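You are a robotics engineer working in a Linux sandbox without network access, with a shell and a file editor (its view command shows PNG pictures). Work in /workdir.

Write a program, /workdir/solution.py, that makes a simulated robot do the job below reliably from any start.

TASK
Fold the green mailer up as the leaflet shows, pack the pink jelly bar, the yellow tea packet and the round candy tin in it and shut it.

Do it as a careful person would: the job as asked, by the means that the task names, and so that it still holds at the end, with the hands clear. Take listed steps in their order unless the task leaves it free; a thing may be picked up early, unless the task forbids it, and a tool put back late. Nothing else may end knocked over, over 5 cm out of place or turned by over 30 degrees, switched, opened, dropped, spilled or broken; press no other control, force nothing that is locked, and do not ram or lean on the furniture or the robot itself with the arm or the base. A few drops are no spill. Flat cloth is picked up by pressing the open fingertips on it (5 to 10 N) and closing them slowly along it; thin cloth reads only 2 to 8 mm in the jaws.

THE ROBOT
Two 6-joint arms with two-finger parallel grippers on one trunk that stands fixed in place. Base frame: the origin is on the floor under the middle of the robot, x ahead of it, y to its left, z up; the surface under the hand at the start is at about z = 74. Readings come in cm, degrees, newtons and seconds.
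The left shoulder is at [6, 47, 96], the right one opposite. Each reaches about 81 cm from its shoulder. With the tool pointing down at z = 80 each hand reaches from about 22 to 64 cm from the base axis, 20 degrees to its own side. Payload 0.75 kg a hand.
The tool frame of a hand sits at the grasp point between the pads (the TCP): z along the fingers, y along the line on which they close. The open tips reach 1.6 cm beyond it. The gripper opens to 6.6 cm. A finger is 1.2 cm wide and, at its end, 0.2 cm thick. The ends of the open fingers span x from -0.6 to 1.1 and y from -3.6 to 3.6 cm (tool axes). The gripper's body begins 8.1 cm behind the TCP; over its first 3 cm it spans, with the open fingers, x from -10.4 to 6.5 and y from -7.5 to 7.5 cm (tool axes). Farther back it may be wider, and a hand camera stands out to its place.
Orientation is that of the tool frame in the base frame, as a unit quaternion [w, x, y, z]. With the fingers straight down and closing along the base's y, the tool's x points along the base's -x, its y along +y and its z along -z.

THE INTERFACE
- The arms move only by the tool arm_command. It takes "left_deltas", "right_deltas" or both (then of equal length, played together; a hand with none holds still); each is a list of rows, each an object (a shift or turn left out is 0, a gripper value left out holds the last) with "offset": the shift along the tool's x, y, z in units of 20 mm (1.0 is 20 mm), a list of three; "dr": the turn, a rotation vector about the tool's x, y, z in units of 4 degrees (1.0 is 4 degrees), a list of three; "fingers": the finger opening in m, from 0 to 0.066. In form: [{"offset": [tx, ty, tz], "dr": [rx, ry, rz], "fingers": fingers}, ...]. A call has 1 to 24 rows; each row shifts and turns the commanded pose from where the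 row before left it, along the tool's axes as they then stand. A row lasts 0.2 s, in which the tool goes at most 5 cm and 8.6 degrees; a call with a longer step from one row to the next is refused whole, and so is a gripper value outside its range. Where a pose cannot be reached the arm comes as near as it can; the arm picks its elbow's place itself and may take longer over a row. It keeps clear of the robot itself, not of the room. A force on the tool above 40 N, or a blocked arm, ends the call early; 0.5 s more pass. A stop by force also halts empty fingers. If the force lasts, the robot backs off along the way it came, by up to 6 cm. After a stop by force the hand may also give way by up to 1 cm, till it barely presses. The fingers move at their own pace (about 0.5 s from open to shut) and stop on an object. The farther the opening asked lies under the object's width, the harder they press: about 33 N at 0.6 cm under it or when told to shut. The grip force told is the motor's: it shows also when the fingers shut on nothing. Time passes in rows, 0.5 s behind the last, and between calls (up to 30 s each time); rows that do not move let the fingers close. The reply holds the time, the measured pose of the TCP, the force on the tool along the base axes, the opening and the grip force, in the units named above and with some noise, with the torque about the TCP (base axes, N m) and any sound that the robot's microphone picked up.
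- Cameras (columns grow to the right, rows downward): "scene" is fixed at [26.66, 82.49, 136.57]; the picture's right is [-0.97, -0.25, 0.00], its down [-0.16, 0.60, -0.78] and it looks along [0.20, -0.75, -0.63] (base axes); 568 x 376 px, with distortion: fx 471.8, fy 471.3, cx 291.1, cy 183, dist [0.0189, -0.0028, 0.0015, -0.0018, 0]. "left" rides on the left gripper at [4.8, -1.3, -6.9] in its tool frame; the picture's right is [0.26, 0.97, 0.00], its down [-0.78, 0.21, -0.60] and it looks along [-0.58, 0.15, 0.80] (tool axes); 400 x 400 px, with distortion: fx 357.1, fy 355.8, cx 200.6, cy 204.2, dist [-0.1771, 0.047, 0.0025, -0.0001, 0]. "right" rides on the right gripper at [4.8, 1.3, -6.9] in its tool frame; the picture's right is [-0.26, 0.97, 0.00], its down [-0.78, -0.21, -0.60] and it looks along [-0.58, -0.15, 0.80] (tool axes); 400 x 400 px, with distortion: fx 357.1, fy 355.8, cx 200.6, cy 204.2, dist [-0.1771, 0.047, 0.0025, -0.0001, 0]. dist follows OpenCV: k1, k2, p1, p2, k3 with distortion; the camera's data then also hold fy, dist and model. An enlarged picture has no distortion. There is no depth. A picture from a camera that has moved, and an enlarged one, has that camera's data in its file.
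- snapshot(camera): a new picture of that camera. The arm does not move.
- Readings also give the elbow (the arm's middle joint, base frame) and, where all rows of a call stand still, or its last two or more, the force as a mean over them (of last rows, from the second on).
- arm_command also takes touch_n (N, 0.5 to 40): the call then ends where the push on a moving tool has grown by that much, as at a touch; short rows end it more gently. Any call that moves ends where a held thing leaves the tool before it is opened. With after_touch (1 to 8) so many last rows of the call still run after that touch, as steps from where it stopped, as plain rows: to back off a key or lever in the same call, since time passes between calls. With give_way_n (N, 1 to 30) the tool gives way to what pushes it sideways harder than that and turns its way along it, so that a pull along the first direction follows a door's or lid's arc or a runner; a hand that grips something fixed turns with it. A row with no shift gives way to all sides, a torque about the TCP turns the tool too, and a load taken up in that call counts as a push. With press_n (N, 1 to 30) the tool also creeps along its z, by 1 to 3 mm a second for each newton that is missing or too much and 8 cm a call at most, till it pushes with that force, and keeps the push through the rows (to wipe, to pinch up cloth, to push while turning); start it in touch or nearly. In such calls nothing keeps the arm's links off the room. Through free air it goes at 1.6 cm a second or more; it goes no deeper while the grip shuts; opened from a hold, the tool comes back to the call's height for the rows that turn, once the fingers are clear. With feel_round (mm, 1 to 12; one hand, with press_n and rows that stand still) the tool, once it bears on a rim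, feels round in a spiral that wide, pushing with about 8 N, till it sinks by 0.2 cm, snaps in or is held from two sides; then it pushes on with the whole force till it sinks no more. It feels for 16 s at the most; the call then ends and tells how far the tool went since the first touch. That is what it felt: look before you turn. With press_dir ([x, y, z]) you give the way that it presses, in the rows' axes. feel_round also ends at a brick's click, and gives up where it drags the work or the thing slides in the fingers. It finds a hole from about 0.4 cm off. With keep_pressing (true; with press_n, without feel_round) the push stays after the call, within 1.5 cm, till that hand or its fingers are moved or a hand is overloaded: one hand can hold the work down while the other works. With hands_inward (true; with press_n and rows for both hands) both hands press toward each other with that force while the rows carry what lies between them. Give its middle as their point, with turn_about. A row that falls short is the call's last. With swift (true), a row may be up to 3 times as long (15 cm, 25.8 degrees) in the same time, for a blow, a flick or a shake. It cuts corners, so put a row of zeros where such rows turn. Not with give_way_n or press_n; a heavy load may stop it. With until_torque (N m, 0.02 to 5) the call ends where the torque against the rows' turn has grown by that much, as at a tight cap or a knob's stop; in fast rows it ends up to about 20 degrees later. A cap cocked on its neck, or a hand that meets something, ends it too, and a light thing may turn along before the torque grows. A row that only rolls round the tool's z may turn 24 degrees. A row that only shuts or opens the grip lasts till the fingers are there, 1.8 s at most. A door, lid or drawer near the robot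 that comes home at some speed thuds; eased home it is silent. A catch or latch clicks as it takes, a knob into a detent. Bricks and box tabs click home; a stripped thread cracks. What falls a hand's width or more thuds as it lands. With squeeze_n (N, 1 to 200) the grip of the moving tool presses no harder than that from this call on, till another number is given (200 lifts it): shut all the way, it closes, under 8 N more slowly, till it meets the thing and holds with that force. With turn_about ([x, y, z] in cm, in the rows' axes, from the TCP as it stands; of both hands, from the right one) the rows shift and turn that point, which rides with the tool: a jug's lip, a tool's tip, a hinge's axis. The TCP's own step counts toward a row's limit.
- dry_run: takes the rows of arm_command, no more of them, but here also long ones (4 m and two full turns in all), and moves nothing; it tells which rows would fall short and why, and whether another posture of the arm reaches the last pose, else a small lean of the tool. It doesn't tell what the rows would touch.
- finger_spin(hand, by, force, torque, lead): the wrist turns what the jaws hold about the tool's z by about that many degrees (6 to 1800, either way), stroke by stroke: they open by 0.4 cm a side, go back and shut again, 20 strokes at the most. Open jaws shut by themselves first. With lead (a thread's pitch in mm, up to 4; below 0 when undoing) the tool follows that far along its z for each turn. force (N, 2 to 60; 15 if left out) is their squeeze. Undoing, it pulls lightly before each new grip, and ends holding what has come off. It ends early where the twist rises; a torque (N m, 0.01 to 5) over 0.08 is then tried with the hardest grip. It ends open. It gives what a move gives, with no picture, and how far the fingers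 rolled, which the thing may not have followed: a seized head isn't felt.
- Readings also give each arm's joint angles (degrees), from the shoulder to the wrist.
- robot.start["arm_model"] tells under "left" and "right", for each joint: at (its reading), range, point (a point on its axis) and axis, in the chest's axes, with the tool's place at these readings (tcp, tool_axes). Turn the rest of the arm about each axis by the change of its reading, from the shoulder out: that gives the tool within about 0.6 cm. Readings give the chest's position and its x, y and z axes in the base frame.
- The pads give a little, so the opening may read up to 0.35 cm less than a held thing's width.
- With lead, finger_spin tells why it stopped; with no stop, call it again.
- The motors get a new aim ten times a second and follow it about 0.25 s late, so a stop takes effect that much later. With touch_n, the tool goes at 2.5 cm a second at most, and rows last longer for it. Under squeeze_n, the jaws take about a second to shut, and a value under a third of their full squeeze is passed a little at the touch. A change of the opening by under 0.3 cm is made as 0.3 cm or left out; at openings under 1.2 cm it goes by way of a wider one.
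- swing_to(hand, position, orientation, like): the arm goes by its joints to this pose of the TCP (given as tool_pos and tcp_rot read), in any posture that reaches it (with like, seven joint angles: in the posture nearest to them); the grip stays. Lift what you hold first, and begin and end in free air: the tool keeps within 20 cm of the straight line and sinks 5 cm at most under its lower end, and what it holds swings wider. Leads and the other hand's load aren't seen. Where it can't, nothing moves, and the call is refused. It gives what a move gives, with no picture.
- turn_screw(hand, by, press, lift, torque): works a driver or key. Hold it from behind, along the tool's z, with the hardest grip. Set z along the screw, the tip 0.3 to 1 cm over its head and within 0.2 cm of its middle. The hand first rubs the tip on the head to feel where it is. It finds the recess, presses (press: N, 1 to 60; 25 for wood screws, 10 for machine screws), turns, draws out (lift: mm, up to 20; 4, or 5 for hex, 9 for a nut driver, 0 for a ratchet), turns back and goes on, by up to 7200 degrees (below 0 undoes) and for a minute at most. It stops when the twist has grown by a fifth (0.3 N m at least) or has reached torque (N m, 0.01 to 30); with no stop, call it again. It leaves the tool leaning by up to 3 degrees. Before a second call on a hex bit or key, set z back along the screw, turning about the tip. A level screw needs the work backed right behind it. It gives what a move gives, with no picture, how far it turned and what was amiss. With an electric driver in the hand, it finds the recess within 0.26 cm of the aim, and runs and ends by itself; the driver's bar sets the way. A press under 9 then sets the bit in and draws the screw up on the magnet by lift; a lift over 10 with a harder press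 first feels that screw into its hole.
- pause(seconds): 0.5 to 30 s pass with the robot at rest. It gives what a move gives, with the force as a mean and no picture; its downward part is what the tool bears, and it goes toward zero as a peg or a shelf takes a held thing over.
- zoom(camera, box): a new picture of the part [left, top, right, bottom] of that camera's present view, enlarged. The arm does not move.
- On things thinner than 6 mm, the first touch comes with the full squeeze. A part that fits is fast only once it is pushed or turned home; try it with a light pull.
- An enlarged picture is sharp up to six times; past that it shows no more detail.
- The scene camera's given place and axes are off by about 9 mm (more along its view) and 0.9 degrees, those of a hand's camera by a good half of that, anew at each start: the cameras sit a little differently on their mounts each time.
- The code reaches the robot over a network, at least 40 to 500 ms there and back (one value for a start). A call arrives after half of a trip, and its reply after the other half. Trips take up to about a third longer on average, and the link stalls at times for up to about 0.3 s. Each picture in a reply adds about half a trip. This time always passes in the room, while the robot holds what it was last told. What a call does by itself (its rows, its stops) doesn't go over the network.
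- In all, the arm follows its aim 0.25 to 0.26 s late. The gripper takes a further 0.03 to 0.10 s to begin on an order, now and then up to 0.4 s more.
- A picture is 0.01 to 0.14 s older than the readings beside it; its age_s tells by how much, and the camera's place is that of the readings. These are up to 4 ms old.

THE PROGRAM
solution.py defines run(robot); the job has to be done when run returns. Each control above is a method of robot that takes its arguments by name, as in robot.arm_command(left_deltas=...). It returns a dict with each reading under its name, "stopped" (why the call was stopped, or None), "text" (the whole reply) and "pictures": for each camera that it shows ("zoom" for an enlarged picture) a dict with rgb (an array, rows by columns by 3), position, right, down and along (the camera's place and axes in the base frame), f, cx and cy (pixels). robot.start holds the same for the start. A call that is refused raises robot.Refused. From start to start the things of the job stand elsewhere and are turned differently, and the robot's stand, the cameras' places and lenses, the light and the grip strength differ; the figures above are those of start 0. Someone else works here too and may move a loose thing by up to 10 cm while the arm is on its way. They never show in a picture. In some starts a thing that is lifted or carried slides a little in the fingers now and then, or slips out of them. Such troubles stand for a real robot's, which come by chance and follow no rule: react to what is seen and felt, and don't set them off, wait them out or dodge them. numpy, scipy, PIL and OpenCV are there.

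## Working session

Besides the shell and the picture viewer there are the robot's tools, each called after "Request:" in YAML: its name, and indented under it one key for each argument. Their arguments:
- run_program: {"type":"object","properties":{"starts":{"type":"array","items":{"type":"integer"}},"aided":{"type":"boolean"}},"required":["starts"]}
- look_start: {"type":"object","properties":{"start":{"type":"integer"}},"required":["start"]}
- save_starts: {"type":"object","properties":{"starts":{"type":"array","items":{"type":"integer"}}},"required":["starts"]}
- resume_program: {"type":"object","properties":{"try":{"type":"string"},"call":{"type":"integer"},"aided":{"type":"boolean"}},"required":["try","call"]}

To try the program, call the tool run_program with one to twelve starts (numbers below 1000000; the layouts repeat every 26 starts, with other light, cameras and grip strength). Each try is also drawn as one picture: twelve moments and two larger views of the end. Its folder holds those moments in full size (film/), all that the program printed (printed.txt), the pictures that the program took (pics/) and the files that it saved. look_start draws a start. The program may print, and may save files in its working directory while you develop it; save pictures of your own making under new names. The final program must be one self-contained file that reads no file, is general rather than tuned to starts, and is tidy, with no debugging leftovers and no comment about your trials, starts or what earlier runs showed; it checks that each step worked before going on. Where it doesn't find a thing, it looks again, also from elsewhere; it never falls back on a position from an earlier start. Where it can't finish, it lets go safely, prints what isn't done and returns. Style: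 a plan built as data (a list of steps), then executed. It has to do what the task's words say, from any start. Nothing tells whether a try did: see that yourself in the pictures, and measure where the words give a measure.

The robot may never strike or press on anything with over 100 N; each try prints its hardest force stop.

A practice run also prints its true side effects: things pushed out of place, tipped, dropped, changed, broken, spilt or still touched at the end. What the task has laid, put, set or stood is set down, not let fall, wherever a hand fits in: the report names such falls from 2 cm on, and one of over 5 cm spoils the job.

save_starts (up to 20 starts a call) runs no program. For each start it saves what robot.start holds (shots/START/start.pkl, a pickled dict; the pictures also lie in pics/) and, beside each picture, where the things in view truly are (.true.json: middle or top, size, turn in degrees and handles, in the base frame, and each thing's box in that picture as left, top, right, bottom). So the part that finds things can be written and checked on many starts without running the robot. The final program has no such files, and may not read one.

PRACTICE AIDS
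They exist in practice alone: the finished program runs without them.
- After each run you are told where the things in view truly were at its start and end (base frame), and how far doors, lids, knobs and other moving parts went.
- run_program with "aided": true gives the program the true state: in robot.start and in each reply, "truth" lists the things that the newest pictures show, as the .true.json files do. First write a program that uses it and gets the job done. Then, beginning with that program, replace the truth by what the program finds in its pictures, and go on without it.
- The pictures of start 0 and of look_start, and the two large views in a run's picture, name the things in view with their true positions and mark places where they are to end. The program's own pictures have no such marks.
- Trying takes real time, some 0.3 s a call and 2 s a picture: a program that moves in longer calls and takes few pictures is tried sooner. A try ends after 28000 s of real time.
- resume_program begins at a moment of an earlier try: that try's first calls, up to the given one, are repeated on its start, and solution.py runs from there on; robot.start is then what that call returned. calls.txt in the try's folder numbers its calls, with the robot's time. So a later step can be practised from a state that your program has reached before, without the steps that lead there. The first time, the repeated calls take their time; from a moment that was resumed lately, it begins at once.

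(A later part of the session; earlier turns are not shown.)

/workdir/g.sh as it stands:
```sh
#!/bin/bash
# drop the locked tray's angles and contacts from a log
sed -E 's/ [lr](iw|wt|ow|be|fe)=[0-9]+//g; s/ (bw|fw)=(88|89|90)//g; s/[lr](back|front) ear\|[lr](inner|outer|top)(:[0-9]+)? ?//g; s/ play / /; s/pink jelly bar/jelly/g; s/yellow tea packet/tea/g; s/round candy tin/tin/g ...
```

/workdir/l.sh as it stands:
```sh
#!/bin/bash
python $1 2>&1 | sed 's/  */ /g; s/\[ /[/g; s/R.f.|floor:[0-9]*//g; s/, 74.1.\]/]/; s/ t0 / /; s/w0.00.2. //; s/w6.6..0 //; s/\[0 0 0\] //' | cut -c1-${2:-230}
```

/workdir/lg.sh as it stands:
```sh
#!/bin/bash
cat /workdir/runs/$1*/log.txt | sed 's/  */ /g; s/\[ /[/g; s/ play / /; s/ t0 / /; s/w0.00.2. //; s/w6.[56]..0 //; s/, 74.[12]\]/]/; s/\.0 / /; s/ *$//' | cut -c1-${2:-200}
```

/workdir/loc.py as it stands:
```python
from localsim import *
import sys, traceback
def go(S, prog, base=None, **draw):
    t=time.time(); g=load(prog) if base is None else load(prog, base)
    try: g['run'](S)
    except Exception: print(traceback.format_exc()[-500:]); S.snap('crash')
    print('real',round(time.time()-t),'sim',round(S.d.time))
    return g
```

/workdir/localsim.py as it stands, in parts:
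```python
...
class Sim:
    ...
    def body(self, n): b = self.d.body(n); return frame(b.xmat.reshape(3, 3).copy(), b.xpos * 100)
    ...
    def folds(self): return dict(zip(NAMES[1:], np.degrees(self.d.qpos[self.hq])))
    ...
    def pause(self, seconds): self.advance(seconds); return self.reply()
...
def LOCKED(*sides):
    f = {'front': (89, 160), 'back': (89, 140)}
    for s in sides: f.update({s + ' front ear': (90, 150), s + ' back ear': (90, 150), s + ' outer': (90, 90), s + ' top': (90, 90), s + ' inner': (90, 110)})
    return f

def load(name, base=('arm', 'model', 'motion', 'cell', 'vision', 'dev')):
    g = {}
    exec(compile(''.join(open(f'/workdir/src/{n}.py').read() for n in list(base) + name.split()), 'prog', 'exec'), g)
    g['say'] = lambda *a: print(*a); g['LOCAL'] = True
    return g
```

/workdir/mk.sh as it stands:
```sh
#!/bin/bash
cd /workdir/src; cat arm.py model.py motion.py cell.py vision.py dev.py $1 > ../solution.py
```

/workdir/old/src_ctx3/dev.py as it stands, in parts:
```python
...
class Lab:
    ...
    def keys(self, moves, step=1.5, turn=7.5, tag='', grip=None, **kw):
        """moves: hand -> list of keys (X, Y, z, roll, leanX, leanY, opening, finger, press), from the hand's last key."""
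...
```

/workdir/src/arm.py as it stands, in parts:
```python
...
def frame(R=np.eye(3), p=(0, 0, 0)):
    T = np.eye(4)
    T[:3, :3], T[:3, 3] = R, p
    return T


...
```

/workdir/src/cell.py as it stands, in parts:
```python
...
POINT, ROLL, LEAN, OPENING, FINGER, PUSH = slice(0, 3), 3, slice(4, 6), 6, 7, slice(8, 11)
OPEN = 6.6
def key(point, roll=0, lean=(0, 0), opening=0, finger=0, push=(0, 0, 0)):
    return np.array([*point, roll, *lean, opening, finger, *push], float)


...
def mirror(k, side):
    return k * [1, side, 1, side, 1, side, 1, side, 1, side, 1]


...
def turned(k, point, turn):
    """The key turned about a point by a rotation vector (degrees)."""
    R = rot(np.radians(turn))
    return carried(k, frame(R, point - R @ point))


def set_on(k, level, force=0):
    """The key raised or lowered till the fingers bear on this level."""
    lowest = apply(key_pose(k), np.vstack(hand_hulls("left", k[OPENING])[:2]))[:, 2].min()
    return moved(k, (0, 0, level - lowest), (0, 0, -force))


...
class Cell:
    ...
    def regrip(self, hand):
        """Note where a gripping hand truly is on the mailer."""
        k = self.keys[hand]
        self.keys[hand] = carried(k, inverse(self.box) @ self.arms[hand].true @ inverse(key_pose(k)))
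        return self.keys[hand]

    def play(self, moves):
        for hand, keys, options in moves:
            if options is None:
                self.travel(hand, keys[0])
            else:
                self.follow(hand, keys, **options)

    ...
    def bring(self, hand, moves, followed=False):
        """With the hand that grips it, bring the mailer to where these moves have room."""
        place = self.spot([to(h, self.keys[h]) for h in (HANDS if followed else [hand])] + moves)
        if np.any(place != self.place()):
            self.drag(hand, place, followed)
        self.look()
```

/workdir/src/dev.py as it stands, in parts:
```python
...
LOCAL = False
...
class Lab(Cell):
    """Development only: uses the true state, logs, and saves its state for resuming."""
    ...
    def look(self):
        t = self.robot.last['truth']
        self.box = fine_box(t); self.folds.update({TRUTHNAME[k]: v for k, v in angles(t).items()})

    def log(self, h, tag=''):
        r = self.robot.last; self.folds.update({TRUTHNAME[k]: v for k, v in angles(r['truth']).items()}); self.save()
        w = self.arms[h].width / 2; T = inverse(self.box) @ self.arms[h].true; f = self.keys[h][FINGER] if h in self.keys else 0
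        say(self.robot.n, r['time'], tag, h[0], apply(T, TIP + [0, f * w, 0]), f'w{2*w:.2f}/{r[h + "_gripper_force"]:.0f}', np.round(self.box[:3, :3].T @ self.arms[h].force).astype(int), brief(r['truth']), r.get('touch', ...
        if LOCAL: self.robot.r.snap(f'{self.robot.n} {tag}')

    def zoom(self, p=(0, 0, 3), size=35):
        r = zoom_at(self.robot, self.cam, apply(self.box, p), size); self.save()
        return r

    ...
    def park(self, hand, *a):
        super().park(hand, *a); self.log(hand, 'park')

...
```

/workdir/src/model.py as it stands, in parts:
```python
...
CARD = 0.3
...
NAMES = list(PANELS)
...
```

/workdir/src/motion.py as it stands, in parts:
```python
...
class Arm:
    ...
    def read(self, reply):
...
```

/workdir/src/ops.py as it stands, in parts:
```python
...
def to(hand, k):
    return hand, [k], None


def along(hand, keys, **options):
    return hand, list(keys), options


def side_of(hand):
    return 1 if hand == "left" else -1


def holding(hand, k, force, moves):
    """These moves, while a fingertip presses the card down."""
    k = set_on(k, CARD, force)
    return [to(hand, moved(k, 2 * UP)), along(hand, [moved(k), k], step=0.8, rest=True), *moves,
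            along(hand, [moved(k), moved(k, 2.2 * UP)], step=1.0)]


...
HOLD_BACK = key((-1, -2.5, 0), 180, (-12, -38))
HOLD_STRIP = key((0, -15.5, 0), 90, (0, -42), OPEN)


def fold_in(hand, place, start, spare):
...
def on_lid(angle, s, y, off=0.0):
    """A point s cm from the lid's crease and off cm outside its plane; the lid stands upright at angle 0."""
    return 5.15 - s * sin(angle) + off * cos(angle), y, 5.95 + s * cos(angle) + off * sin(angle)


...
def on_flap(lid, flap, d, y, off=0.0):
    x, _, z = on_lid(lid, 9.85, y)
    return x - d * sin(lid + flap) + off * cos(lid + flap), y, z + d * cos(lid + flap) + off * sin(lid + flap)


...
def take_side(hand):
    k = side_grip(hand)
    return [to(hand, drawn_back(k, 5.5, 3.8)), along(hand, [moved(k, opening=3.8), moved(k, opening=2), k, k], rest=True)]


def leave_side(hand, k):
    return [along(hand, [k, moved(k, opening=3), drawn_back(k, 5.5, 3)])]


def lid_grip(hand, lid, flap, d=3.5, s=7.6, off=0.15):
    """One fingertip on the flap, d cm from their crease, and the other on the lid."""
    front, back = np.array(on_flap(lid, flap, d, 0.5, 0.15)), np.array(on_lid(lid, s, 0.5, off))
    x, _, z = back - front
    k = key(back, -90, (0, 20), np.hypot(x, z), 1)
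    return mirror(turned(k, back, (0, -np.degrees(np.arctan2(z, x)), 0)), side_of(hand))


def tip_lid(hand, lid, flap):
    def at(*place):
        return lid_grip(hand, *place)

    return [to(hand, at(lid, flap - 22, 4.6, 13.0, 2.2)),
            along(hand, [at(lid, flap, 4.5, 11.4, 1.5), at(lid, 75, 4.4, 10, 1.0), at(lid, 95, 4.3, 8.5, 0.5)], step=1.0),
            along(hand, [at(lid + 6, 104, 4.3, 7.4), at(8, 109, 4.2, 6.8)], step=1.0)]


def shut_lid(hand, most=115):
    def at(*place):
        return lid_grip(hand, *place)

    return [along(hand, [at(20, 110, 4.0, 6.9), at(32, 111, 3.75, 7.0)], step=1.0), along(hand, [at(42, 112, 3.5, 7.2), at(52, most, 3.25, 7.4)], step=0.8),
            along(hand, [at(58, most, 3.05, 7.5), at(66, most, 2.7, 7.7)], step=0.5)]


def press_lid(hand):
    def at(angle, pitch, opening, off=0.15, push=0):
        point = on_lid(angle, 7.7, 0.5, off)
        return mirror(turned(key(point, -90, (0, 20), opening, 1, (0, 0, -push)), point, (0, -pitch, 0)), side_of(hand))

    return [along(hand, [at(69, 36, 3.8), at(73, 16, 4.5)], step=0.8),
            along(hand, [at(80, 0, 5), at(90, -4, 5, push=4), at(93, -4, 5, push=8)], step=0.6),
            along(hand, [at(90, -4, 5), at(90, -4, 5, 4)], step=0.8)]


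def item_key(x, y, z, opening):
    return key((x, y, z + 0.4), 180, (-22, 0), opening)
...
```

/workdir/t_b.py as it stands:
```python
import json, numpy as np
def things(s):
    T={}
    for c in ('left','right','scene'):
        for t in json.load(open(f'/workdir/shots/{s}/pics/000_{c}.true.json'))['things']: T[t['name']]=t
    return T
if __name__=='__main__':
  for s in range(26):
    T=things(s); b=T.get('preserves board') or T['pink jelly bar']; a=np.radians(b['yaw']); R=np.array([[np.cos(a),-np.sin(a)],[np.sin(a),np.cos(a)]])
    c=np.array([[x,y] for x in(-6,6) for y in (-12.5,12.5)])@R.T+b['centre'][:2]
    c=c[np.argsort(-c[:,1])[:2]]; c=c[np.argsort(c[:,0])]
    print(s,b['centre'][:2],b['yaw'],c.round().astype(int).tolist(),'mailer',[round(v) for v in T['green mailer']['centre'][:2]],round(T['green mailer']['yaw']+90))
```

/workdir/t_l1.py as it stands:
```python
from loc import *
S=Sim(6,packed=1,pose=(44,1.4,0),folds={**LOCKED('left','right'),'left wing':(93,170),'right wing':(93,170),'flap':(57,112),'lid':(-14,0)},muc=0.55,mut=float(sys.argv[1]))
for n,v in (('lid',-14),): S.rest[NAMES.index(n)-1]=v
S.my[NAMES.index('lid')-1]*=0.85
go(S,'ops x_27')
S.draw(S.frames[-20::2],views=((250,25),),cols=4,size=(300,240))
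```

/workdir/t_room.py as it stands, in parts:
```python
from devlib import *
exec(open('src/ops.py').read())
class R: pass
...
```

```bash
cd /workdir; ls runs | tail -8; ls runs/053_start6; grep -n -A32 "^def lid_grip" runs/053_start6/*.py 2>/dev/null | cut -c1-190; sed -n 174,260p localsim.py | cut -c1-260
```

```text
048_start6
049_start6
050_start6
051_start6
052_start6
053_start6
054_start6
055_start6
calls.txt
film
film.png
log.txt
pics
printed.txt
solution.py
state.pkl
text.txt
1244:def lid_grip(hand, lid, flap, d=3.0, s=6.5, off=0.15, y=0.5):
1245-    """One fingertip on the flap and the other on the lid."""
1246-    front, back = np.array(on_flap(lid, flap, d, y, off)), np.array(on_lid(lid, s, y, off))
1247-    x, _, z = back - front
1248-    k = key(front, -90, (0, 20), np.hypot(x, z), -1)
1249-    return mirror(turned(k, front, (0, -np.degrees(np.arctan2(z, x)), 0)), side_of(hand))
1250-
1251-
1252-def side_grip(hand):
1253-    return mirror(key((-0.8, 8.0, 4.0), 180, (-38, 0)), side_of(hand))
1254-
1255-
1256-def take_side(hand):
1257-    k = side_grip(hand)
1258-    return [to(hand, drawn_back(k, 5.5, 3.8)), along(hand, [moved(k, opening=3.8), moved(k, opening=2), k, k], rest=True)]
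1259-
1260-
1261-def leave_side(hand, k):
1262-    return [along(hand, [k, moved(k, opening=3), drawn_back(k, 5.5, 3)])]
1263-
1264-
1265-def tip_lid(hand, lid, flap, most=124):
1266-    def at(*place, **options):
1267-        return lid_grip(hand, *place, **options)
1268-
1269-    return [to(hand, at(lid, flap, 3.0, 8.0, 1.3)),
1270-            along(hand, [at(lid, flap, 3.2, 7.8), at(lid + 14, flap + 8, 3.2, 7.4), at(14, 85, 3.2, 6.8)], step=1.0),
1271-            along(hand, [at(20, 105, 3.2, 6.6), at(25, most, 3.2, 6.6), at(26, most, 3.2, 6.6)], step=1.0)]
1272-
1273-
1274-def shut_lid(hand, most=124):
1275-    def at(*place, **options):
1276-        return lid_grip(hand, *place, **options)
        return F

    def force(self, h): return self.filt[h]

    def truth(self):
        F = self.body('floor'); yaw = np.degrees(np.arctan2(F[1, 0], F[0, 0])); f = self.folds()
        out = [{'name': 'green mailer', 'centre': np.round(apply(F, [0, 0, .15]), 2).tolist(), 'yaw': round(yaw - 90, 1), 'tilt': int(np.degrees(np.arccos(min(F[2, 2], 1))))}]
        for n in NAMES[1:]:
            out.append({'name': 'green mailer ' + TRUTHNAME[n], 'now': f[n], 'pivot': apply(self.body(n), [*PANELS[n][1], .15]).tolist()})
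        for n in list(ITEMS) + ['preserves board']:
            T = self.body(n); out.append({'name': n, 'centre': T[:3, 3].round(2).tolist(), 'yaw': np.degrees(np.arctan2(T[1, 0], T[0, 0])), 'size': ITEMS.get(n, (12, 25, .9))})
        return out

    def reply(self, stopped=None, text=''):
        r = {'time': round(self.d.time, 1), 'stopped': stopped, 'pictures': {}, 'truth': self.truth()}
        for i, h in enumerate(HANDS):
            K = self.kin[h]; q = self.d.qpos[self.jq[h]] - self.offsets[h]; T = K.pose(q)
            r.update({h + '_tool_pos': T[:3, 3].tolist(), h + '_tcp_rot': quat(T[:3, :3]), h + '_joint angles': np.insert(np.degrees(q) * K.sense, 2, 0).tolist(),
                      h + '_gripper_width': round(max(self.width(h), 0), 2), h + '_force': self.force(h).tolist(), h + '_gripper_force': max(-self.d.actuator_force[12 + i] / 2, 0)})
        r['text'] = text + ' '.join('sound: a click' for _ in self.clicks); self.clicks = []
        r['touch'] = ' '.join(f'{a}|{b}:{f:.0f}' if f >= 1 else f'{a}|{b}' for (a, b), f in sorted(self.touch.items()) if f > (0.05 if a[1] == '.' else 0.6) and 'preserves board' not in (a, b) or (f > .05 and a[1] == '.') or (f > .05 and (a in NAMES or b in NA
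        return r

    def blocked(self, h, T, w):
        q = self.kin[h].solve(T)
        if q is None: print(h, 'beyond reach'); return True
        if np.abs(q[[3, 5]]).max() > np.radians(175) or q[4] > np.radians(125) or q[1] > np.radians(70): print(h, 'joint limit', np.degrees(q)); return True
        for n, hull in enumerate(hand_hulls(h, w)):
            p = apply(T, hull); p = (p[:, None] + (p[None] - p[:, None]) * np.linspace(0, 1, 9)[:, None, None, None]).reshape(-1, 3)
            if ((p[:, 0] < 17.8) & (p[:, 2] < 83.8)).any(): print(h, 'keep-out', n, p[p[:, 2] < 83.8][:, 0].min()); return True
        return False

    def arm_command(self, left_deltas=None, right_deltas=None, squeeze_n=None, **kw):
        rows = {h: r for h, r in (('left', left_deltas), ('right', right_deltas)) if r}
        assert all(1 <= len(r) <= 24 for r in rows.values()) and len({len(r) for r in rows.values()}) == 1
        self.advance(0.16)
        for h in rows:
            if squeeze_n: self.squeeze[h] = squeeze_n
        text = ''
        for k in range(len(next(iter(rows.values())))):
            path = {}; still = True
            for h in rows:
                r = rows[h][k]; o = np.array(r.get('offset', [0, 0, 0])) * 2.; dr = np.array(r.get('dr', [0, 0, 0])) * 4.
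                if np.linalg.norm(o) > 5.01 or np.linalg.norm(dr) > (24.01 if np.abs(dr[:2]).max() < 1e-6 and not o.any() else 8.61) or not 0 <= r.get('fingers', 0) <= .066: raise Refused('step')
                T = self.aim[h] @ frame(rot(np.radians(dr)), o); w = r.get('fingers', self.wgoal[h] / 100) * 100
                if self.blocked(h, T, w): text = f'{h} hand out of reach: row {k + 1}'; break
                still &= not (o.any() or dr.any()) and w != self.wgoal[h]
                self.aim[h] = T; self.wgoal[h] = w; path[h] = self.kin[h].solve(T)
            if text: break
            self.advance(0.8 if still else 0.2, path)
            if max(np.linalg.norm(self.force(h)) for h in rows) > 48 and k > 0:
                for h in rows: self.goal[h] = self.d.qpos[self.jq[h]] - self.offsets[h]; self.aim[h] = self.kin[h].pose(self.goal[h])
                self.advance(0.5); return self.reply('force above 40 N')
        self.advance(0.66)
        return self.reply(None, text)

    def swing_to(self, hand, position, orientation, like=None):
        w, x, y, z = orientation; T = frame(Rotation.from_quat([x, y, z, w]).as_matrix(), position)
        if self.blocked(hand, T, self.wgoal[hand]): raise Refused('swing')
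        q = self.kin[hand].solve(T); self.aim[hand] = T
        self.advance(max(1.0, np.abs(q - self.goal[hand]).max() * 1.2), {hand: q}); self.advance(0.8)
        return self.reply()

    def pause(self, seconds): self.advance(seconds); return self.reply()
    def zoom(self, camera, box): self.snap('zoom'); return self.reply()
    def snapshot(self, camera): return self.reply()

    def draw(self, frames=None, views=((200, 35),), centre=None, span=34, size=(330, 260), cols=None, path='/workdir/v/a.png'):
        if frames is None: frames = self.frames or [('', self.d.xpos, self.d.xmat)]
        if not hasattr(self, 'faces'):
            self.faces = {}
            for n, p in self.hull.items():
                H = ConvexHull(p); eq = np.round(H.equations, 4); self.faces[n] = [(e[:3], p[np.unique(H.simplices[(eq == e).all(1)])]) for e in np.unique(eq, axis=0)]
        ims = []
        for az, el in views:
            for tag, xp, xm in frames:
                fb = self.m.body('floor').id; F = xm[fb].reshape(3, 3); c = xp[fb] * 100 + F @ (np.array(centre if centre is not None else (0, 0, 6.)))
                a, e = np.radians(az) + np.arctan2(F[1, 0], F[0, 0]), np.radians(el); toward = np.array([np.cos(a) * np.cos(e), np.sin(a) * np.cos(e), np.sin(e)])
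                right = np.array([-np.sin(a), np.cos(a), 0]); down = np.cross(right, toward); s = size[0] / span
                im = np.full((size[1], size[0], 3), 225, np.uint8); Z = np.full(size[::-1], -1e9); U, V = np.meshgrid(np.arange(size[0]), np.arange(size[1]))
                for n, faces in self.faces.items():
                    if n in ('leaflet',) or (n == 'platform' and np.cos(a) < -.3) or n.endswith('.fore'): continue
                    b = self.m.geom(n).bodyid[0]; R = xm[b].reshape(3, 3); o = xp[b] * 100
                    for nrm, p in faces:
                        N = R @ nrm
                        if N @ toward < 1e-3: continue
                        w = p @ R.T + o - c; uv = np.c_[w @ right, w @ down] * s + np.array(size) / 2
```

```bash
cd /workdir; sed -n 1274,1295p runs/053_start6/solution.py | cut -c1-200; ./lg.sh 053 400 | ./g.sh | cut -c1-150 | tail -22; ./l.sh "t_l1.py 0.4" 500 | ./g.sh
```

```text
def shut_lid(hand, most=124):
    def at(*place, **options):
        return lid_grip(hand, *place, **options)

    return [along(hand, [at(a, most, 3.2, 6.6) for a in (34, 42, 50)], step=1.0),
            along(hand, [at(58, most, 3.1, 6.6), at(64, most, 3.0, 6.4), at(69, most - 6, 2.4, 6.4)], step=0.8),
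            along(hand, [at(73, 104, 1.2, 6.6), moved(at(76, 100, 0.0, 7.0), (-0.4, 0, 0.3))], step=0.8)]


def press_lid(hand, lid):
    def at(angle, off=0.15, push=0):
        return mirror(key(on_lid(angle, 8, 0.5, off), -90, (0, 20), 0, 0, (0, 0, -push)), side_of(hand))

    return [along(hand, [at(lid)] * 2), along(hand, [at(85), at(92, push=3), at(93, push=5)], step=0.6), along(hand, [at(90), at(90, 4)])]


def item_key(y, z, opening):
    return key((1.2, y, z), 180, (-22, 0), opening)
def run(robot):
    c = Lab(robot, 6, ('052_start6', 222)); c.look()
    c.folds.update({'lid': -14, 'flap': 0})
    c.play(pinch('left', front_grip('left', 1.5, 35, 89))); c.look(); c.regrip('left')
260 671.4 l [3.28 11.67 15.35] w2.98/0 [11 -10 -6] [43.5, 1.7] -87 llw=43 l=-15 rlw=85 tf=55
261 675 to l [5.16 12.67 10.71] [3 -1 1] [43.5, 1.7] -87.0 llw=43 rlw=85
262 677.1 l [3.46 9.36 10.69] [15 -4 -9] [43.5, 1.7] -87 llw=54 rlw=85
263 679.3 l [4.15 6.41 11.17] w3.30/1 [-8 8 5] [43.6, 1.7, 74.3] -88 t1 llw=106 l=-15 rlw=85
264 681.4 l [6.56 5.42 10.86] w0.73/2 [-5 3 1] [44.1, 1.5, 74.4] -90 t2 llw=155 l=-16 rlw=85 tf=55
265 683.2 l [1.77 9.99 11.74] w6.11/0 [14 -8 -9] [44.0, 1.4] -90 llw=81 rlw=85
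267 689.5 park l [-17.26 48.11 20.16] [8 3 -1] [44.0, 1.4] -90 l=-14 rlw=85
spot [37. 6. 30.] {}
269 693.4 dragged r [-0.65 -8.11 4.05] w0.84/28 [2 0 0] [37.7, 6.0] -63 t1 l=-14 rlw=85
271 698.5 to l [6.7 0.58 18.56] w5.50/0 [7 -7 -3] [37.6, 6.0] -63 llw=81 l=-14 rlw=85 tf=55
272 701.2 l [-0.33 0.59 15.42] w4.85/1 [8 -15 0] [37.6, 6.0] -63 llw=81 l=17 rlw=85 tf=82
273 703 l [-1.04 0.35 12.62] w3.32/2 [4 -15 3] [37.6, 6.0] -63.0 llw=81 l=24 rlw=85 tf=123
274 705.5 r [-4.14 -8.02 8.11] w2.94/0 [11 8 -8] [37.6, 6.0] -63 llw=81 l=23 rlw=85 tf=123
276 714 park r [-25.83 -27.24 23.84] [6 3 -3] [37.6, 6.0] -63.0 bw=91 llw=81 l=22 rlw=85 tf=123
278 716.8 l [-2.25 0.2 10.06] w3.36/4 [3 -4 12] [36.8, 5.5] -65 bw=91 llw=83 l=30 rlw=86 tf=139
279 718.4 l [-1.78 0.05 9.46] w3.34/3 [-1 0 0] [36.8, 5.5] -65 bw=91 llw=84 l=29 rlw=86 tf=144
280 720.5 l [-4.5 0.1 9.15] w3.09/1 [3 -13 0] [32.6, 3.2] -63 bw=91 llw=81 l=12 rlw=85 tf=153
282 723.4 l [3.52 0.64 14.01] w0.76/22 [-1 2 -11] [31.1, 2.9, 79.1] -63 t2 llw=81 rlw=85 tf=172
283 727.9 l [-2.21 -0.5 8.92] w0.73/22 [4 1 28] [26.6, -0.6] -63 llw=81 l=-1 rlw=85 tf=172
284 729.4 l [-2.54 0.46 10.23] w0.69/20 [3 -2 -11] [26.6, 0.1, 74.9] -62 t7 bw=91 llw=81 l=-10 rlw=85 tf=172
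287 737 park l [14.36 47.47 20.13] [3 -1 -4] [32.8, 6.5] -57.0 bw=91 llw=81 rlw=85 tf=104
290 743.3 l [14.36 47.47 20.13] [3 -1 -4] [32.8, 6.5] -57 bw=91 llw=81 rlw=85 tf=104
4 11.5 to r [-4.19 -8. 8.33] w3.80/0 [44.09, 1.46] -90.7 f=58 llw=94 l=-14 rlw=94 
5 17.2 r [-0.77 -7.98 4. ] w0.95/2 [44.12, 1.43] -90.8 f=58 llw=94 l=-14 rlw=94 R.f0|router:2 R.f1|rinner:2 
spot [40. 4.5 30. ] {}
6 20.6 dragged r [-0.78 -8.25 4.01] w0.95/2 [40.24, 4.32] -60.7 f=58 llw=94 l=-14 rlw=94 R.f0|router:2 R.f1|rinner:2 :1 
7 24.4 to l [10.42 0.54 17.97] w4.77/0 [40.24, 4.33] -60.7 f=58 llw=94 l=-14 rlw=94 R.f0|router:2 R.f1|rinner:2 
8 26.4 l [7.61 0.47 14.33] w4.94/0 [0 1 2] [40.24, 4.33] -60.7 f=91 llw=94 l=-10 rlw=94 L.f1|flap:2 R.f0|router:2 R.f1|rinner:2 
9 28.2 l [4.17 0.43 13.03] w4.56/1 [0 1 2] [40.25, 4.33] -60.6 f=105 llw=94 l=11 rlw=94 L.f1|flap:2 R.f0|router:2 R.f1|rinner:2 
10 31.7 r [-4.18 -8.02 8.34] w3.00/0 [40.45, 4.34] -60.9 f=103 llw=94 l=11 rlw=94 L.f1|flap:2 R.f0|router:33 R.f1|rinner:33 :1 :2 rinner|router:3 
12 40.3 park r [-27.72 -23.8 24.23] [40.47, 4.33] -60.9 f=103 llw=94 l=10 rlw=94 L.f0|lid L.f1|flap:2 back|jelly :1 
13 41.9 l [1.28 0.26 12.3 ] w4.08/1 [-1 0 2] [40.68, 4.3] -60.9 f=103 llw=94 l=35 rlw=94 L.f0|lid:3 L.f1|flap:3 :2 :2 :1 
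14 43.5 l [-0.89 0.33 10.77] w3.39/0 [-1 0 1] [42.13, 4.86] -62.0 f=80 llw=94 l=60 rlw=94 L.f0|lid:3 L.f1|flap:3 :1 :2 
16 45.4 l [-1.9 0.41 9.36] w2.90/0 [0 0 1] [42.63, 5.09] -62.2 f=69 llw=94 l=71 rlw=94 L.f0|lid L.f1|flap:2 :1 :2 
18 47.0 l [-1.97 0.45 8.51] w4.51/0 [1 0 1] [42.7, 5.13] -62.2 bw=91 f=58 llw=94 l=76 rlw=94 L.f0|lid:2 L.f1|flap :1 :1 
19 49.2 l [-2.26 0.51 6.2 ] w5.00/0 [1 3 14] [42.73, 5.14] -62.2 f=-5 llw=94 l=90 rlw=94 L.f0|lid:14 L.f1|flap flap|front:13 :1 :1 
20 51.4 l [-2.28 0.44 10.06] w5.00/0 [42.78, 5.15] -62.1 f=9 llw=94 l=68 rlw=94 L.f0|flap L.f0|lid:13 L.f1|flap flap|front:12 :1 :1 
21 57.0 park l [10.01 52.79 20.22] [42.87, 5.23] -62.6 f=8 llw=94 l=45 rlw=94 L.f0|flap L.f1|flap :1 :1 
24 62.0 l [10.01 52.79 20.22] [42.95, 5.29] -63.1 f=8 llw=94 l=45 rlw=94 
real 18 sim 62
```

```bash
cd /workdir; python - <<'E'
import re
s=open('src/ops.py').read()
a=s.index('def tip_lid'); b=s.index('def item_key')
new='''def tip_lid(hand, lid, flap):
    def at(*place):
        return lid_grip(hand, *place)

    return [to(hand, at(lid, flap - 22, 4.6, 13.0, 2.2)),
            along(hand, [at(lid, flap, 4.4, 11.4, 1.5), at(lid, 75, 4.2, 10, 1.0), at(lid, 95, 4.0, 8.5, 0.5)], step=1.0),
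            along(hand, [at(lid + 6, 104, 3.8, 7.2), at(8, 110, 3.7, 6.2)], step=1.0)]


def shut_lid(hand, most=117):
    def at(*place):
        return lid_grip(hand, *place)

    return [along(hand, [at(20, 112, 3.7, 5.6), at(32, 114, 3.7, 5.1)], step=1.0), along(hand, [at(42, 115, 3.7, 5.0), at(52, most, 3.6, 5.0)], step=0.8),
            along(hand, [at(58, most, 3.5, 5.0), at(66, most, 3.0, 5.2)], step=0.5)]


def press_lid(hand):
    def at(angle, s, pitch, opening, off=0.15, push=0):
        point = on_lid(angle, s, 0.5, off)
        return mirror(turned(key(point, -90, (0, 20), opening, 1, (0, 0, -push)), point, (0, -pitch, 0)), side_of(hand))

    return [along(hand, [at(69, 5.3, 2, 5.4), at(73, 5.5, -12, 6.2)], step=0.8),
            along(hand, [at(80, 6, -14, 6.4), at(90, 6.5, -14, 6.4, push=4), at(93, 6.5, -14, 6.4, push=8)], step=0.6),
            along(hand, [at(90, 6.5, -14, 6.4), at(90, 6.5, -14, 6.4, 4)], step=0.8)]


'''
open('src/ops.py','w').write(s[:a]+new+s[b:])
E
python - <<'E'
import sys; sys.path.insert(0,'/workdir')
from localsim import *
g=load('ops')
for p in [(32,114,3.7,5.1),(52,117,3.6,5),(66,117,3,5.2)]:
    f=np.array(g['on_flap'](p[0],p[1],p[2],0,.15)); b=np.array(g['on_lid'](p[0],p[3],0,.15)); x,_,z=b-f; print(f.round(2),b.round(2),np.degrees(np.arctan2(z,x)),np.hypot(x,z))
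E
(./l.sh "t_l1.py 0.3" 500 | ./g.sh | tail -12 | cut -c1-170 > /tmp/a.txt &  ./l.sh "t_l1.py 0.5" 500 | ./g.sh | tail -12 | cut -c1-170 > /tmp/b.txt; wait); cat /tmp/a.txt /tmp/b.txt
```

```text
[-2.26  0.   11.32] [ 2.57  0.   10.35] -11.283075293843467 4.93303637529139
[-3.45  0.    8.51] [1.3  0.   9.15] 7.646394137098208 4.7909584490371895
[-3.84  0.    6.95] [0.46 0.   8.2 ] 16.195846088672738 4.479559643845278
9 28.2 l [4.37 0.4 12.59] w4.49/1 [0 1 3] [40.24, 4.33] -60.6 f=104 llw=94 l=9 rlw=94 L.f0|lid:3 L.f1|flap:3 R.f0|router:2 R.f1|rinner:2 back|jelly 
10 31.7 r [-4.18 -8.02 8.34] w3.00/0 [40.32, 4.3] -60.6 f=104 llw=94 l=8 rlw=94 L.f0|lid:3 L.f1|flap:3 R.f0|router:33 R.f1|rinner:33 :2 :2 rinner|router:3 :1 
12 40.3 park r [-27.72 -23.79 24.23] [40.32, 4.29] -60.6 f=104 llw=94 l=8 rlw=94 L.f0|lid L.f1|flap:2 :2 :2 :1 
13 41.9 l [2.19 0.21 10.84] w4.96/1 [-1 0 3] [40.41, 4.27] -60.5 f=103 llw=94 l=35 rlw=94 L.f0|lid:3 L.f1|flap:3 :2 :1 
14 43.5 l [0.98 0.21 9.48] w4.83/2 [-1 0 2] [41.18, 4.55] -61.2 f=95 llw=94 l=58 rlw=94 L.f0|lid:4 L.f1|flap:3 :1 
16 45.2 l [0.28 0.33 8.35] w4.48/0 [-1 0 1] [42.12, 5.01] -61.9 f=70 llw=94 l=73 rlw=94 L.f0|lid:3 L.f1|flap:3 :1 :1 
18 46.8 l [0.23 0.35 7.92] w6.20/0 [1 0 1] [42.25, 5.06] -61.8 bw=91 f=58 llw=94 l=76 rlw=94 L.f0|lid:3 L.f1|flap :1 :1 
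19 48.8 l [-0.86 0.46 6.16] w6.39/0 [2 3 13] [42.26, 5.06] -61.8 bw=91 f=-21 llw=94 l=91 rlw=94 L.f0|lid:14 L.f1|flap flap|front:11 
20 51.0 l [-1.28 0.42 10.05] w6.40/0 [42.3, 5.07] -61.7 f=-9 llw=94 l=66 rlw=94 L.f0|lid:12 L.f1|flap flap|front:9 :1 
21 56.4 park l [10.64 52.61 20.22] [42.38, 5.15] -62.2 f=-9 llw=94 l=47 rlw=94 L.f0|lid L.f1|flap :1 
24 61.4 l [10.64 52.61 20.22] [42.46, 5.22] -62.7 f=-9 llw=94 l=47 rlw=94 
real 19 sim 61
9 28.2 l [4.37 0.4 12.59] w4.49/1 [0 1 3] [40.24, 4.33] -60.6 f=104 llw=94 l=9 rlw=94 L.f0|lid:3 L.f1|flap:3 R.f0|router:2 R.f1|rinner:2 back|jelly 
10 31.7 r [-4.18 -8.02 8.34] w3.00/0 [40.32, 4.3] -60.6 f=104 llw=94 l=8 rlw=94 L.f0|lid:3 L.f1|flap:3 R.f0|router:33 R.f1|rinner:33 :2 :2 rinner|router:3 :1 
12 40.3 park r [-27.72 -23.79 24.23] [40.32, 4.29] -60.6 f=104 llw=94 l=8 rlw=94 L.f0|lid L.f1|flap:2 :2 :2 :1 
13 41.9 l [2.19 0.21 10.84] w4.96/1 [-1 0 3] [40.41, 4.27] -60.5 f=103 llw=94 l=35 rlw=94 L.f0|lid:3 L.f1|flap:3 :2 :1 
14 43.5 l [0.98 0.21 9.48] w4.83/2 [-1 0 2] [41.18, 4.55] -61.2 f=95 llw=94 l=58 rlw=94 L.f0|lid:4 L.f1|flap:3 :1 
16 45.2 l [0.28 0.33 8.35] w4.48/0 [-1 0 1] [42.12, 5.01] -61.9 f=70 llw=94 l=73 rlw=94 L.f0|lid:3 L.f1|flap:3 :1 :1 
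18 46.8 l [0.23 0.35 7.92] w6.20/0 [1 0 1] [42.25, 5.06] -61.8 bw=91 f=58 llw=94 l=76 rlw=94 L.f0|lid:3 L.f1|flap :1 :1 
19 48.8 l [-0.86 0.46 6.16] w6.39/0 [2 3 13] [42.26, 5.06] -61.8 bw=91 f=-21 llw=94 l=91 rlw=94 L.f0|lid:14 L.f1|flap flap|front:11 
20 51.0 l [-1.28 0.42 10.05] w6.40/0 [42.3, 5.07] -61.7 f=-9 llw=94 l=66 rlw=94 L.f0|lid:12 L.f1|flap flap|front:9 :1 
21 56.4 park l [10.64 52.61 20.22] [42.38, 5.15] -62.2 f=-9 llw=94 l=47 rlw=94 L.f0|lid L.f1|flap :1 
24 61.4 l [10.64 52.61 20.22] [42.46, 5.22] -62.7 f=-9 llw=94 l=47 rlw=94 
real 18 sim 61
```

```bash
cd /workdir; cat > t_l4.py <<'E'
from loc import *
S=Sim(6,packed=1,pose=(44,1.4,0),folds={**LOCKED('left','right'),'left wing':(93,170),'right wing':(93,170),'flap':(57,112),'lid':(-14,0)},muc=0.55,mut=0.5)
S.rest[NAMES.index('lid')-1]=-14
S.my[NAMES.index('lid')-1]*=0.85
S.film=[40,0.3]
def snap(tag=''):
    if tag or S.d.time>46: return
    M,D=S.m,S.d; f6=np.zeros(6); B=S.body('floor'); acc={}
    for c in range(D.ncon):
        k=D.contact[c]; a,b=M.geom(k.geom1).name,M.geom(k.geom2).name
        mujoco.mj_contactForce(M,D,c,f6); F=B[:3,:3].T@k.frame.reshape(3,3).T@f6[:3]
        if a[1]=='.' or b[1]=='.' or (a=='table' and b in NAMES): acc[a+'|'+b]=acc.get(a+'|'+b,0)+F
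    print(round(D.time,1),B[:2,3].round(2),{k:round(v) for k,v in S.folds().items() if k in('lid','flap')},{k:v[[0,2]].round(1).tolist() for k,v in acc.items() if np.abs(v).max()>.05})
S.snap=snap
go(S,'ops x_27')
E
python t_l4.py | grep '^4[0-9]\.' | cut -c1-260
```

```text
40.0 [40.32  4.29] {'lid': 8, 'flap': 104} {'table|floor': [0.3, 3.6], 'L.f0|lid': [-0.7, 0.3], 'L.f1|flap': [0.8, -2.3]}
40.3 [40.32  4.29] {'lid': 8, 'flap': 104} {'table|floor': [0.1, 3.6], 'L.f0|lid': [-0.7, 0.3], 'L.f1|flap': [0.8, -2.3]}
40.6 [40.32  4.29] {'lid': 9, 'flap': 103} {'table|floor': [-0.3, 3.6], 'L.f1|flap': [0.4, -2.4]}
40.9 [40.33  4.29] {'lid': 15, 'flap': 103} {'table|floor': [-0.9, 3.6], 'L.f0|lid': [-2.0, -1.8], 'L.f1|flap': [2.0, -1.8]}
41.2 [40.34  4.29] {'lid': 26, 'flap': 101} {'table|floor': [-1.5, 3.1], 'L.f1|flap': [1.1, -2.4]}
41.5 [40.35  4.29] {'lid': 34, 'flap': 103} {'table|floor': [-0.8, 4.0], 'L.f0|lid': [-1.7, -1.7], 'L.f1|flap': [2.5, -1.3]}
41.8 [40.39  4.27] {'lid': 35, 'flap': 103} {'table|floor': [-1.2, 3.4], 'L.f0|lid': [-0.5, -0.1], 'L.f1|flap': [1.7, -2.0]}
42.1 [40.44  4.26] {'lid': 35, 'flap': 103} {'table|floor': [-1.2, 3.9], 'L.f1|flap': [1.4, -2.1]}
42.4 [40.47  4.27] {'lid': 38, 'flap': 104} {'table|floor': [-0.7, 4.7], 'L.f0|lid': [-1.0, -1.0], 'L.f1|flap': [2.1, -1.5]}
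42.7 [40.48  4.27] {'lid': 45, 'flap': 105} {'table|floor': [-1.2, 4.3], 'L.f0|lid': [-1.3, -1.6], 'L.f1|flap': [2.6, -1.0]}
43.0 [40.52  4.3 ] {'lid': 53, 'flap': 105} {'table|floor': [-1.3, 4.4], 'L.f0|lid': [-1.4, -2.0], 'L.f1|flap': [3.0, -0.5]}
43.3 [40.85  4.42] {'lid': 57, 'flap': 100} {'table|floor': [-1.7, 4.3], 'L.f0|lid': [-1.3, -0.9], 'L.f1|flap': [2.7, -0.7]}
43.6 [41.24  4.58] {'lid': 58, 'flap': 94} {'table|floor': [-0.4, 0.8], 'L.f0|lid': [-1.0, -0.6], 'L.f1|flap': [2.0, -0.7]}
43.9 [41.48  4.67] {'lid': 60, 'flap': 89} {'table|floor': [-0.4, 0.8], 'L.f0|lid': [-0.7, -0.4], 'L.f1|flap': [1.6, -0.8]}
44.2 [41.57  4.71] {'lid': 63, 'flap': 87} {'table|floor': [-0.8, 2.8], 'L.f0|lid': [-1.6, -1.5], 'L.f1|flap': [2.3, -0.1]}
44.5 [41.9   4.91] {'lid': 70, 'flap': 75} {'table|floor': [-1.6, 2.9], 'L.f1|flap': [1.2, -0.9]}
44.8 [42.    4.96] {'lid': 73, 'flap': 71} {'table|floor': [-0.7, 2.1], 'L.f1|flap': [0.6, -0.8]}
45.1 [42.1  5. ] {'lid': 73, 'flap': 71} {'table|floor': [-0.6, 2.0], 'L.f1|flap': [0.6, -0.8]}
45.4 [42.18  5.04] {'lid': 73, 'flap': 69} {'table|floor': [0.0, 2.0], 'L.f1|flap': [0.4, -0.8]}
45.7 [42.22  5.06] {'lid': 73, 'flap': 59} {'table|floor': [0.2, 3.1], 'L.f0|lid': [-0.2, -1.2]}
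```

```bash
cd /workdir; python - <<'E'
s=open('src/ops.py').read()
a=s.index('def lid_grip'); b=s.index('def item_key')
new='''def lid_grip(hand, lid, flap, d=3.2, s=6.6, off=0.15):
    """One fingertip on the flap, d cm from their crease, and the other on the lid."""
    front, back = np.array(on_flap(lid, flap, d, 0.5, off)), np.array(on_lid(lid, s, 0.5, off))
    x, _, z = back - front
    k = key(back, -90, (0, 20), np.hypot(x, z), 1)
    return mirror(turned(k, back, (0, -np.degrees(np.arctan2(z, x)), 0)), side_of(hand))


def tip_lid(hand, lid, flap, most=124):
    def at(*place):
        return lid_grip(hand, *place)

    return [to(hand, at(lid, flap, 3.0, 8.0, 1.3)),
            along(hand, [at(lid, flap, 3.2, 7.8), at(lid + 14, flap + 8, 3.2, 7.4), at(14, 85, 3.2, 6.8)], step=1.0),
            along(hand, [at(20, 105), at(24, most), at(25, most)], step=1.0)]


def shut_lid(hand, most=124):
    def at(*place):
        return lid_grip(hand, *place)

    return [along(hand, [at(a, most) for a in (34, 42, 50)], step=1.0), along(hand, [at(58, most), at(66, most)], step=0.8)]


def press_lid(hand):
    def at(angle, s, pitch, opening, off=0.15, push=0):
        point = on_lid(angle, s, 0.5, off)
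        return mirror(turned(key(point, -90, (0, 20), opening, 1, (0, 0, -push)), point, (0, -pitch, 0)), side_of(hand))

    return [along(hand, [at(69, 6.6, 24, 3.9), at(72, 6.8, 8, 5)], step=0.8),
            along(hand, [at(80, 7, -4, 5.5), at(90, 7, -8, 5.5, push=4), at(93, 7, -8, 5.5, push=8)], step=0.6),
            along(hand, [at(90, 7, -8, 5.5), at(90, 7, -8, 5.5, 4)], step=0.8)]


'''
open('src/ops.py','w').write(s[:a]+new+s[b:])
E
cat > src/x_27.py <<'E'
def run(robot):
    c = Lab(robot, 6, ('055_start6', 269)); c.look()
    if LOCAL: c.play(take_side('right')); c.look(); c.regrip('right')
    c.folds.update({'lid': -14, 'flap': 57, 'left wing': 93, 'right wing': 93})
    lid = c.folds['lid']
    M = tip_lid('left', lid, 57); S = shut_lid('left'); c.bring('right', M + S + press_lid('left') + leave_side('right', c.keys['right'])); c.play(M); c.look()
    c.play(leave_side('right', c.keys['right'])); c.park('right'); c.look(); c.play(S[:1]); c.zoom()
    c.play(S[1:2]); c.zoom(); c.look()
    P = press_lid('left')
    c.play(P[:1]); c.zoom(); c.play(P[1:])
    c.park('left'); c.zoom()
    c.zoom(); r = c.robot.pause(seconds=5); c.log('left')
E
./l.sh "t_l1.py 0.5" 500 | ./g.sh | tail -14 | cut -c1-170; ./mk.sh "ops.py x_27.py"
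```

```text
6 20.8 dragged r [-0.77 -8.24 4.01] w0.95/2 [38.24, 7.33] -60.7 f=58 llw=94 l=-14 rlw=94 R.f0|router:2 R.f1|rinner:2 :1 
7 25.8 to l [8.33 0.53 13.35] w5.53/0 [38.23, 7.35] -60.6 f=58 llw=94 l=-14 rlw=94 R.f0|router:2 R.f1|rinner:2 
8 28.2 l [3.59 0.5 12.8 ] w4.82/0 [0 1 1] [38.22, 7.35] -60.5 f=82 llw=94 l=15 rlw=94 L.f0|lid:1 L.f1|flap:1 R.f0|router:2 R.f1|rinner:2 
9 30.0 l [1.92 0.41 12.34] w3.32/1 [-2 2 4] [38.23, 7.35] -60.5 f=112 llw=94 l=34 rlw=94 L.f0|lid:2 L.f1|flap:4 R.f0|router:2 R.f1|flap R.f1|rinner:2 
10 33.5 r [-4.18 -8.02 8.34] w3.00/0 [38.83, 7.4] -60.9 f=107 llw=94 l=31 rlw=94 L.f0|lid:3 L.f1|flap:4 R.f0|router:33 R.f1|front:5 R.f1|rinner:33 :1 rinner|router:3 
12 42.1 park r [-27.51 -27.36 24.23] [39.05, 7.44] -61.0 f=104 llw=94 l=32 rlw=94 L.f0|lid:2 L.f1|flap:3 :1 
13 44.1 l [-0.1 0.3 10.48] w3.30/0 [-1 0 1] [40.9, 8.2] -62.4 f=78 llw=94 l=60 rlw=94 L.f0|lid:4 L.f1|flap:4 :2 :1 :1 
15 45.7 l [-0.92 0.43 8.86] w3.29/0 [0 0 1] [41.39, 8.43] -62.6 f=70 llw=94 l=74 rlw=94 L.f1|flap:2 :1 :2 
17 47.6 l [-1.05 0.41 8.38] w5.01/0 [1 0 1] [42.79, 8.98] -63.9 bw=91 f=58 llw=94 l=74 rlw=94 L.f0|lid:2 L.f1|flap:2 :1 :1 
19 49.6 l [-1.5 0.44 6.18] w5.49/0 [1 3 13] [42.81, 8.98] -63.9 f=-12 llw=94 l=91 rlw=94 L.f0|lid:13 L.f1|flap flap|front:10 :1 
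20 51.8 l [-1.57 0.5 10.02] w5.50/0 [42.87, 9.0] -63.9 f=8 llw=94 l=70 rlw=94 L.f0|lid:12 L.f1|flap flap|front:9 :1 :2 
21 57.0 park l [5.92 49.72 20.23] [43.01, 9.08] -64.4 llw=94 l=48 rlw=94 L.f1|flap :1 :2 
24 62.0 l [5.92 49.72 20.23] [43.17, 9.17] -65.0 llw=94 l=48 rlw=94 
real 19 sim 62
```

```bash
cd /workdir; python - <<'E'
s=open('src/ops.py').read()
s=s.replace('''def holding(hand, k, force, moves):
    """These moves, while a fingertip presses the card down."""
    k = set_on(k, CARD, force)''','''def holding(hand, k, force, moves):
    """These moves, while a fingertip presses the card down."""
    k = set_on(k, k[POINT][2] + CARD, force)''')
s=s.replace("HOLD_STRIP = key((0, -15.5, 0), 90, (0, -42), OPEN)\n","HOLD_STRIP = key((0, -15.5, 0), 90, (0, -42), OPEN)\nHOLD_SIDE = key((-0.8, -7.9, 5.8), 180, (-15, -42))\n")
s=s.replace("k = key(back, -90, (0, 20), np.hypot(x, z), 1)","k = key(back, -90, (0, 30), np.hypot(x, z), 1)").replace("key(point, -90, (0, 20), opening, 1, (0, 0, -push))","key(point, -90, (0, 30), opening, 1, (0, 0, -push))")
open('src/ops.py','w').write(s)
E
cat > src/x_27.py <<'E'
def run(robot):
    c = Lab(robot, 6, ('055_start6', 269)); c.look()
    if LOCAL: c.play(take_side('right')); c.look(); c.regrip('right')
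    c.folds.update({'lid': -14, 'flap': 57, 'left wing': 93, 'right wing': 93})
    lid = c.folds['lid']
    M = tip_lid('left', lid, 57); S = shut_lid('left'); P = press_lid('left'); H = holding('right', HOLD_SIDE, 12, [])
    c.bring('right', M + S + P + leave_side('right', c.keys['right']) + H)
    c.play(leave_side('right', c.keys['right'])); c.look(); c.play(H[:2]); c.look(); c.zoom()
    c.play(M); c.look(); c.play(S[:1]); c.zoom()
    c.play(S[1:2]); c.zoom(); c.look()
    c.play(P[:1]); c.zoom(); c.play(P[1:]); c.play(H[2:])
    c.park('left'); c.park('right'); c.zoom()
    r = c.robot.pause(seconds=5); c.log('left')
E
./l.sh "t_l1.py 0.5" 500 | ./g.sh | tail -19 | cut -c1-170; ./mk.sh "ops.py x_27.py"
```

```text
5 17.2 r [-0.77 -7.98 4. ] w0.95/2 [44.12, 1.43] -90.8 f=58 llw=94 l=-14 rlw=94 R.f0|router:2 R.f1|rinner:2 
spot [40. 3. 30.] {}
6 20.4 dragged r [-0.81 -8.23 4.01] w0.95/2 [40.19, 2.82] -60.6 f=58 llw=94 l=-14 rlw=94 R.f0|router:2 R.f1|rinner:2 :1 
7 23.8 r [-4.18 -8.02 8.34] w3.00/0 [40.19, 2.87] -60.8 f=58 llw=94 l=-14 rlw=94 R.f0|router:32 R.f1|rinner:32 rinner|router:3 
10 37.5 to r [-0.82 -7.9 8.36] [40.23, 2.93] -61.2 f=58 llw=94 l=-14 rlw=94 
11 40.1 r [-1.77 -8.57 4.01] [40.32, 3.31] -64.1 f=58 llw=94 l=-14 rlw=94 R.f0|rtop:7 R.f1|rtop:9 :1 :1 
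13 44.9 to l [8.33 0.54 13.32] w5.53/0 [40.34, 3.34] -64.3 f=58 llw=94 l=-14 rlw=94 
14 47.3 l [3.6 0.4 12.9] w4.82/0 [0 0 1] [40.11, 3.23] -63.4 f=84 llw=94 l=13 rlw=94 L.f0|lid:2 L.f1|flap:2 :2 
15 49.1 l [2.12 0.19 12.54] w3.33/2 [-2 -1 3] [40.83, 3.23] -63.7 f=109 llw=94 l=31 rlw=94 L.f0|lid:3 L.f1|flap:5 back|jelly:1 :2 :2 :1 
16 51.2 l [-0.13 0.3 10.51] w3.30/0 [-1 0 1] [42.72, 3.81] -66.5 f=79 llw=94 l=61 rlw=94 L.f0|lid:4 L.f1|flap:4 R.f0|router :2 :1 
18 52.8 l [-0.95 0.42 8.86] w3.29/0 [-1 0 1] [43.25, 4.03] -66.6 f=70 llw=94 l=74 rlw=94 L.f0|lid L.f1|flap:2 R.f0|router :1 
20 54.6 l [-1.05 0.41 8.41] w5.01/0 [1 0 1] [44.75, 4.58] -68.3 bw=91 f=58 llw=94 l=75 rlw=94 L.f0|lid:1 L.f1|flap:2 R.f0|router :2 
22 56.6 l [-1.44 0.42 6.28] w5.49/0 [1 3 13] [44.77, 4.58] -68.3 f=-12 llw=94 l=91 rlw=94 L.f0|lid:13 L.f1|flap flap|front:10 :1 
23 58.8 l [-1.5 0.53 10.04] w5.50/0 [44.84, 4.6] -68.2 f=8 llw=94 l=70 rlw=94 L.f0|lid:12 L.f1|flap flap|front:9 :2 :1 
24 60.9 r [-0.79 -7.89 8.59] [44.92, 5.17] -67.4 f=8 llw=94 l=70 rlw=94 L.f1|flap R.f0|router:2 
25 66.3 park l [2.47 54.78 20.23] [45.12, 5.25] -68.0 llw=94 l=48 rlw=94 L.f0|flap L.f0|lid L.f1|flap :1 :1 
27 73.7 park r [-27.74 -25.07 24.23] [45.39, 5.37] -69.0 llw=94 l=48 rlw=94 
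29 78.7 l [2.46 54.79 20.22] [45.56, 5.44] -69.6 llw=94 l=48 rlw=94 :1 
real 22 sim 79
```

```bash
cd /workdir; cat t_room2.py | head -30; sed -n '/^def load/,$p' localsim.py
```

```text
from loc import *
from t_b import things
S=Sim(6,pose=(38,19,5)); g=load('ops'); globals().update(g)
c=Lab(S,6)
for h in HANDS: c.arms[h].offset[:]=0
LAY={}
for lay in range(26):
    t=things(lay); m=t['green mailer']; b=t.get('preserves board') or t['pink jelly bar']
    B=standing((*m['centre'][:2],m['yaw']+90)); x=apply(B,np.vstack(list(CARD_POINTS.values())))[:,0]
    LAY[lay]=(frame(rz(np.radians(b['yaw'])),(*b['centre'][:2],74)),x.min(),max(59,x.max()))
def survey(name,moves,folds,heads=range(-60,61,10),lays=(6,17,3,12,13,23,24,25),xs=np.arange(25,50,1.5),ys=range(0,32,2)):
    c.folds=folds
    places=np.array(list(product(xs,ys,heads)),float)
    c.board,c.table_x,c.leaflet_x=frame(p=(0,-200,74)),0,70
    places=places[c.room(moves,places)>-2.5]
    out=[]
    for lay in lays:
        c.board,c.table_x,c.leaflet_x=LAY[lay]
        if not len(places): break
        r=c.room(moves,places); k=np.argmax(r); d=c.room(moves,places[k][None],True)
        out.append(f"{lay}: {r[k]:.1f} {places[k].astype(int).tolist()} {[n for n,v in d.items() if v[0]<r[k]+.7] if r[k]<1.5 else ''}".replace("'",'').replace(' ',''))
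    print(name,' | '.join(out))
if __name__=='__main__':
    for lay,(B,tx,lx) in LAY.items():
        P=apply(B,cuboid((-6,6),(-12.5,12.5),[0])); P=P[np.argsort(-P[:,1])[:2],:2]
        print(lay,P.round().astype(int).tolist(),round(tx),end='; ')
    print()
    L={'front':89,'back':89,'left front ear':90,'left back ear':90,'left outer':90,'left top':90,'left inner':90}
    survey('R ears',pinch('left',front_grip('left',5.5,46,88))+fold_back_ear('right',88)+fold_front_ear('right',88),L)
    L.update({'right front ear':80,'right back ear':80})
def load(name, base=('arm', 'model', 'motion', 'cell', 'vision', 'dev')):
    g = {}
    exec(compile(''.join(open(f'/workdir/src/{n}.py').read() for n in list(base) + name.split()), 'prog', 'exec'), g)
    g['say'] = lambda *a: print(*a); g['LOCAL'] = True
    return g
```

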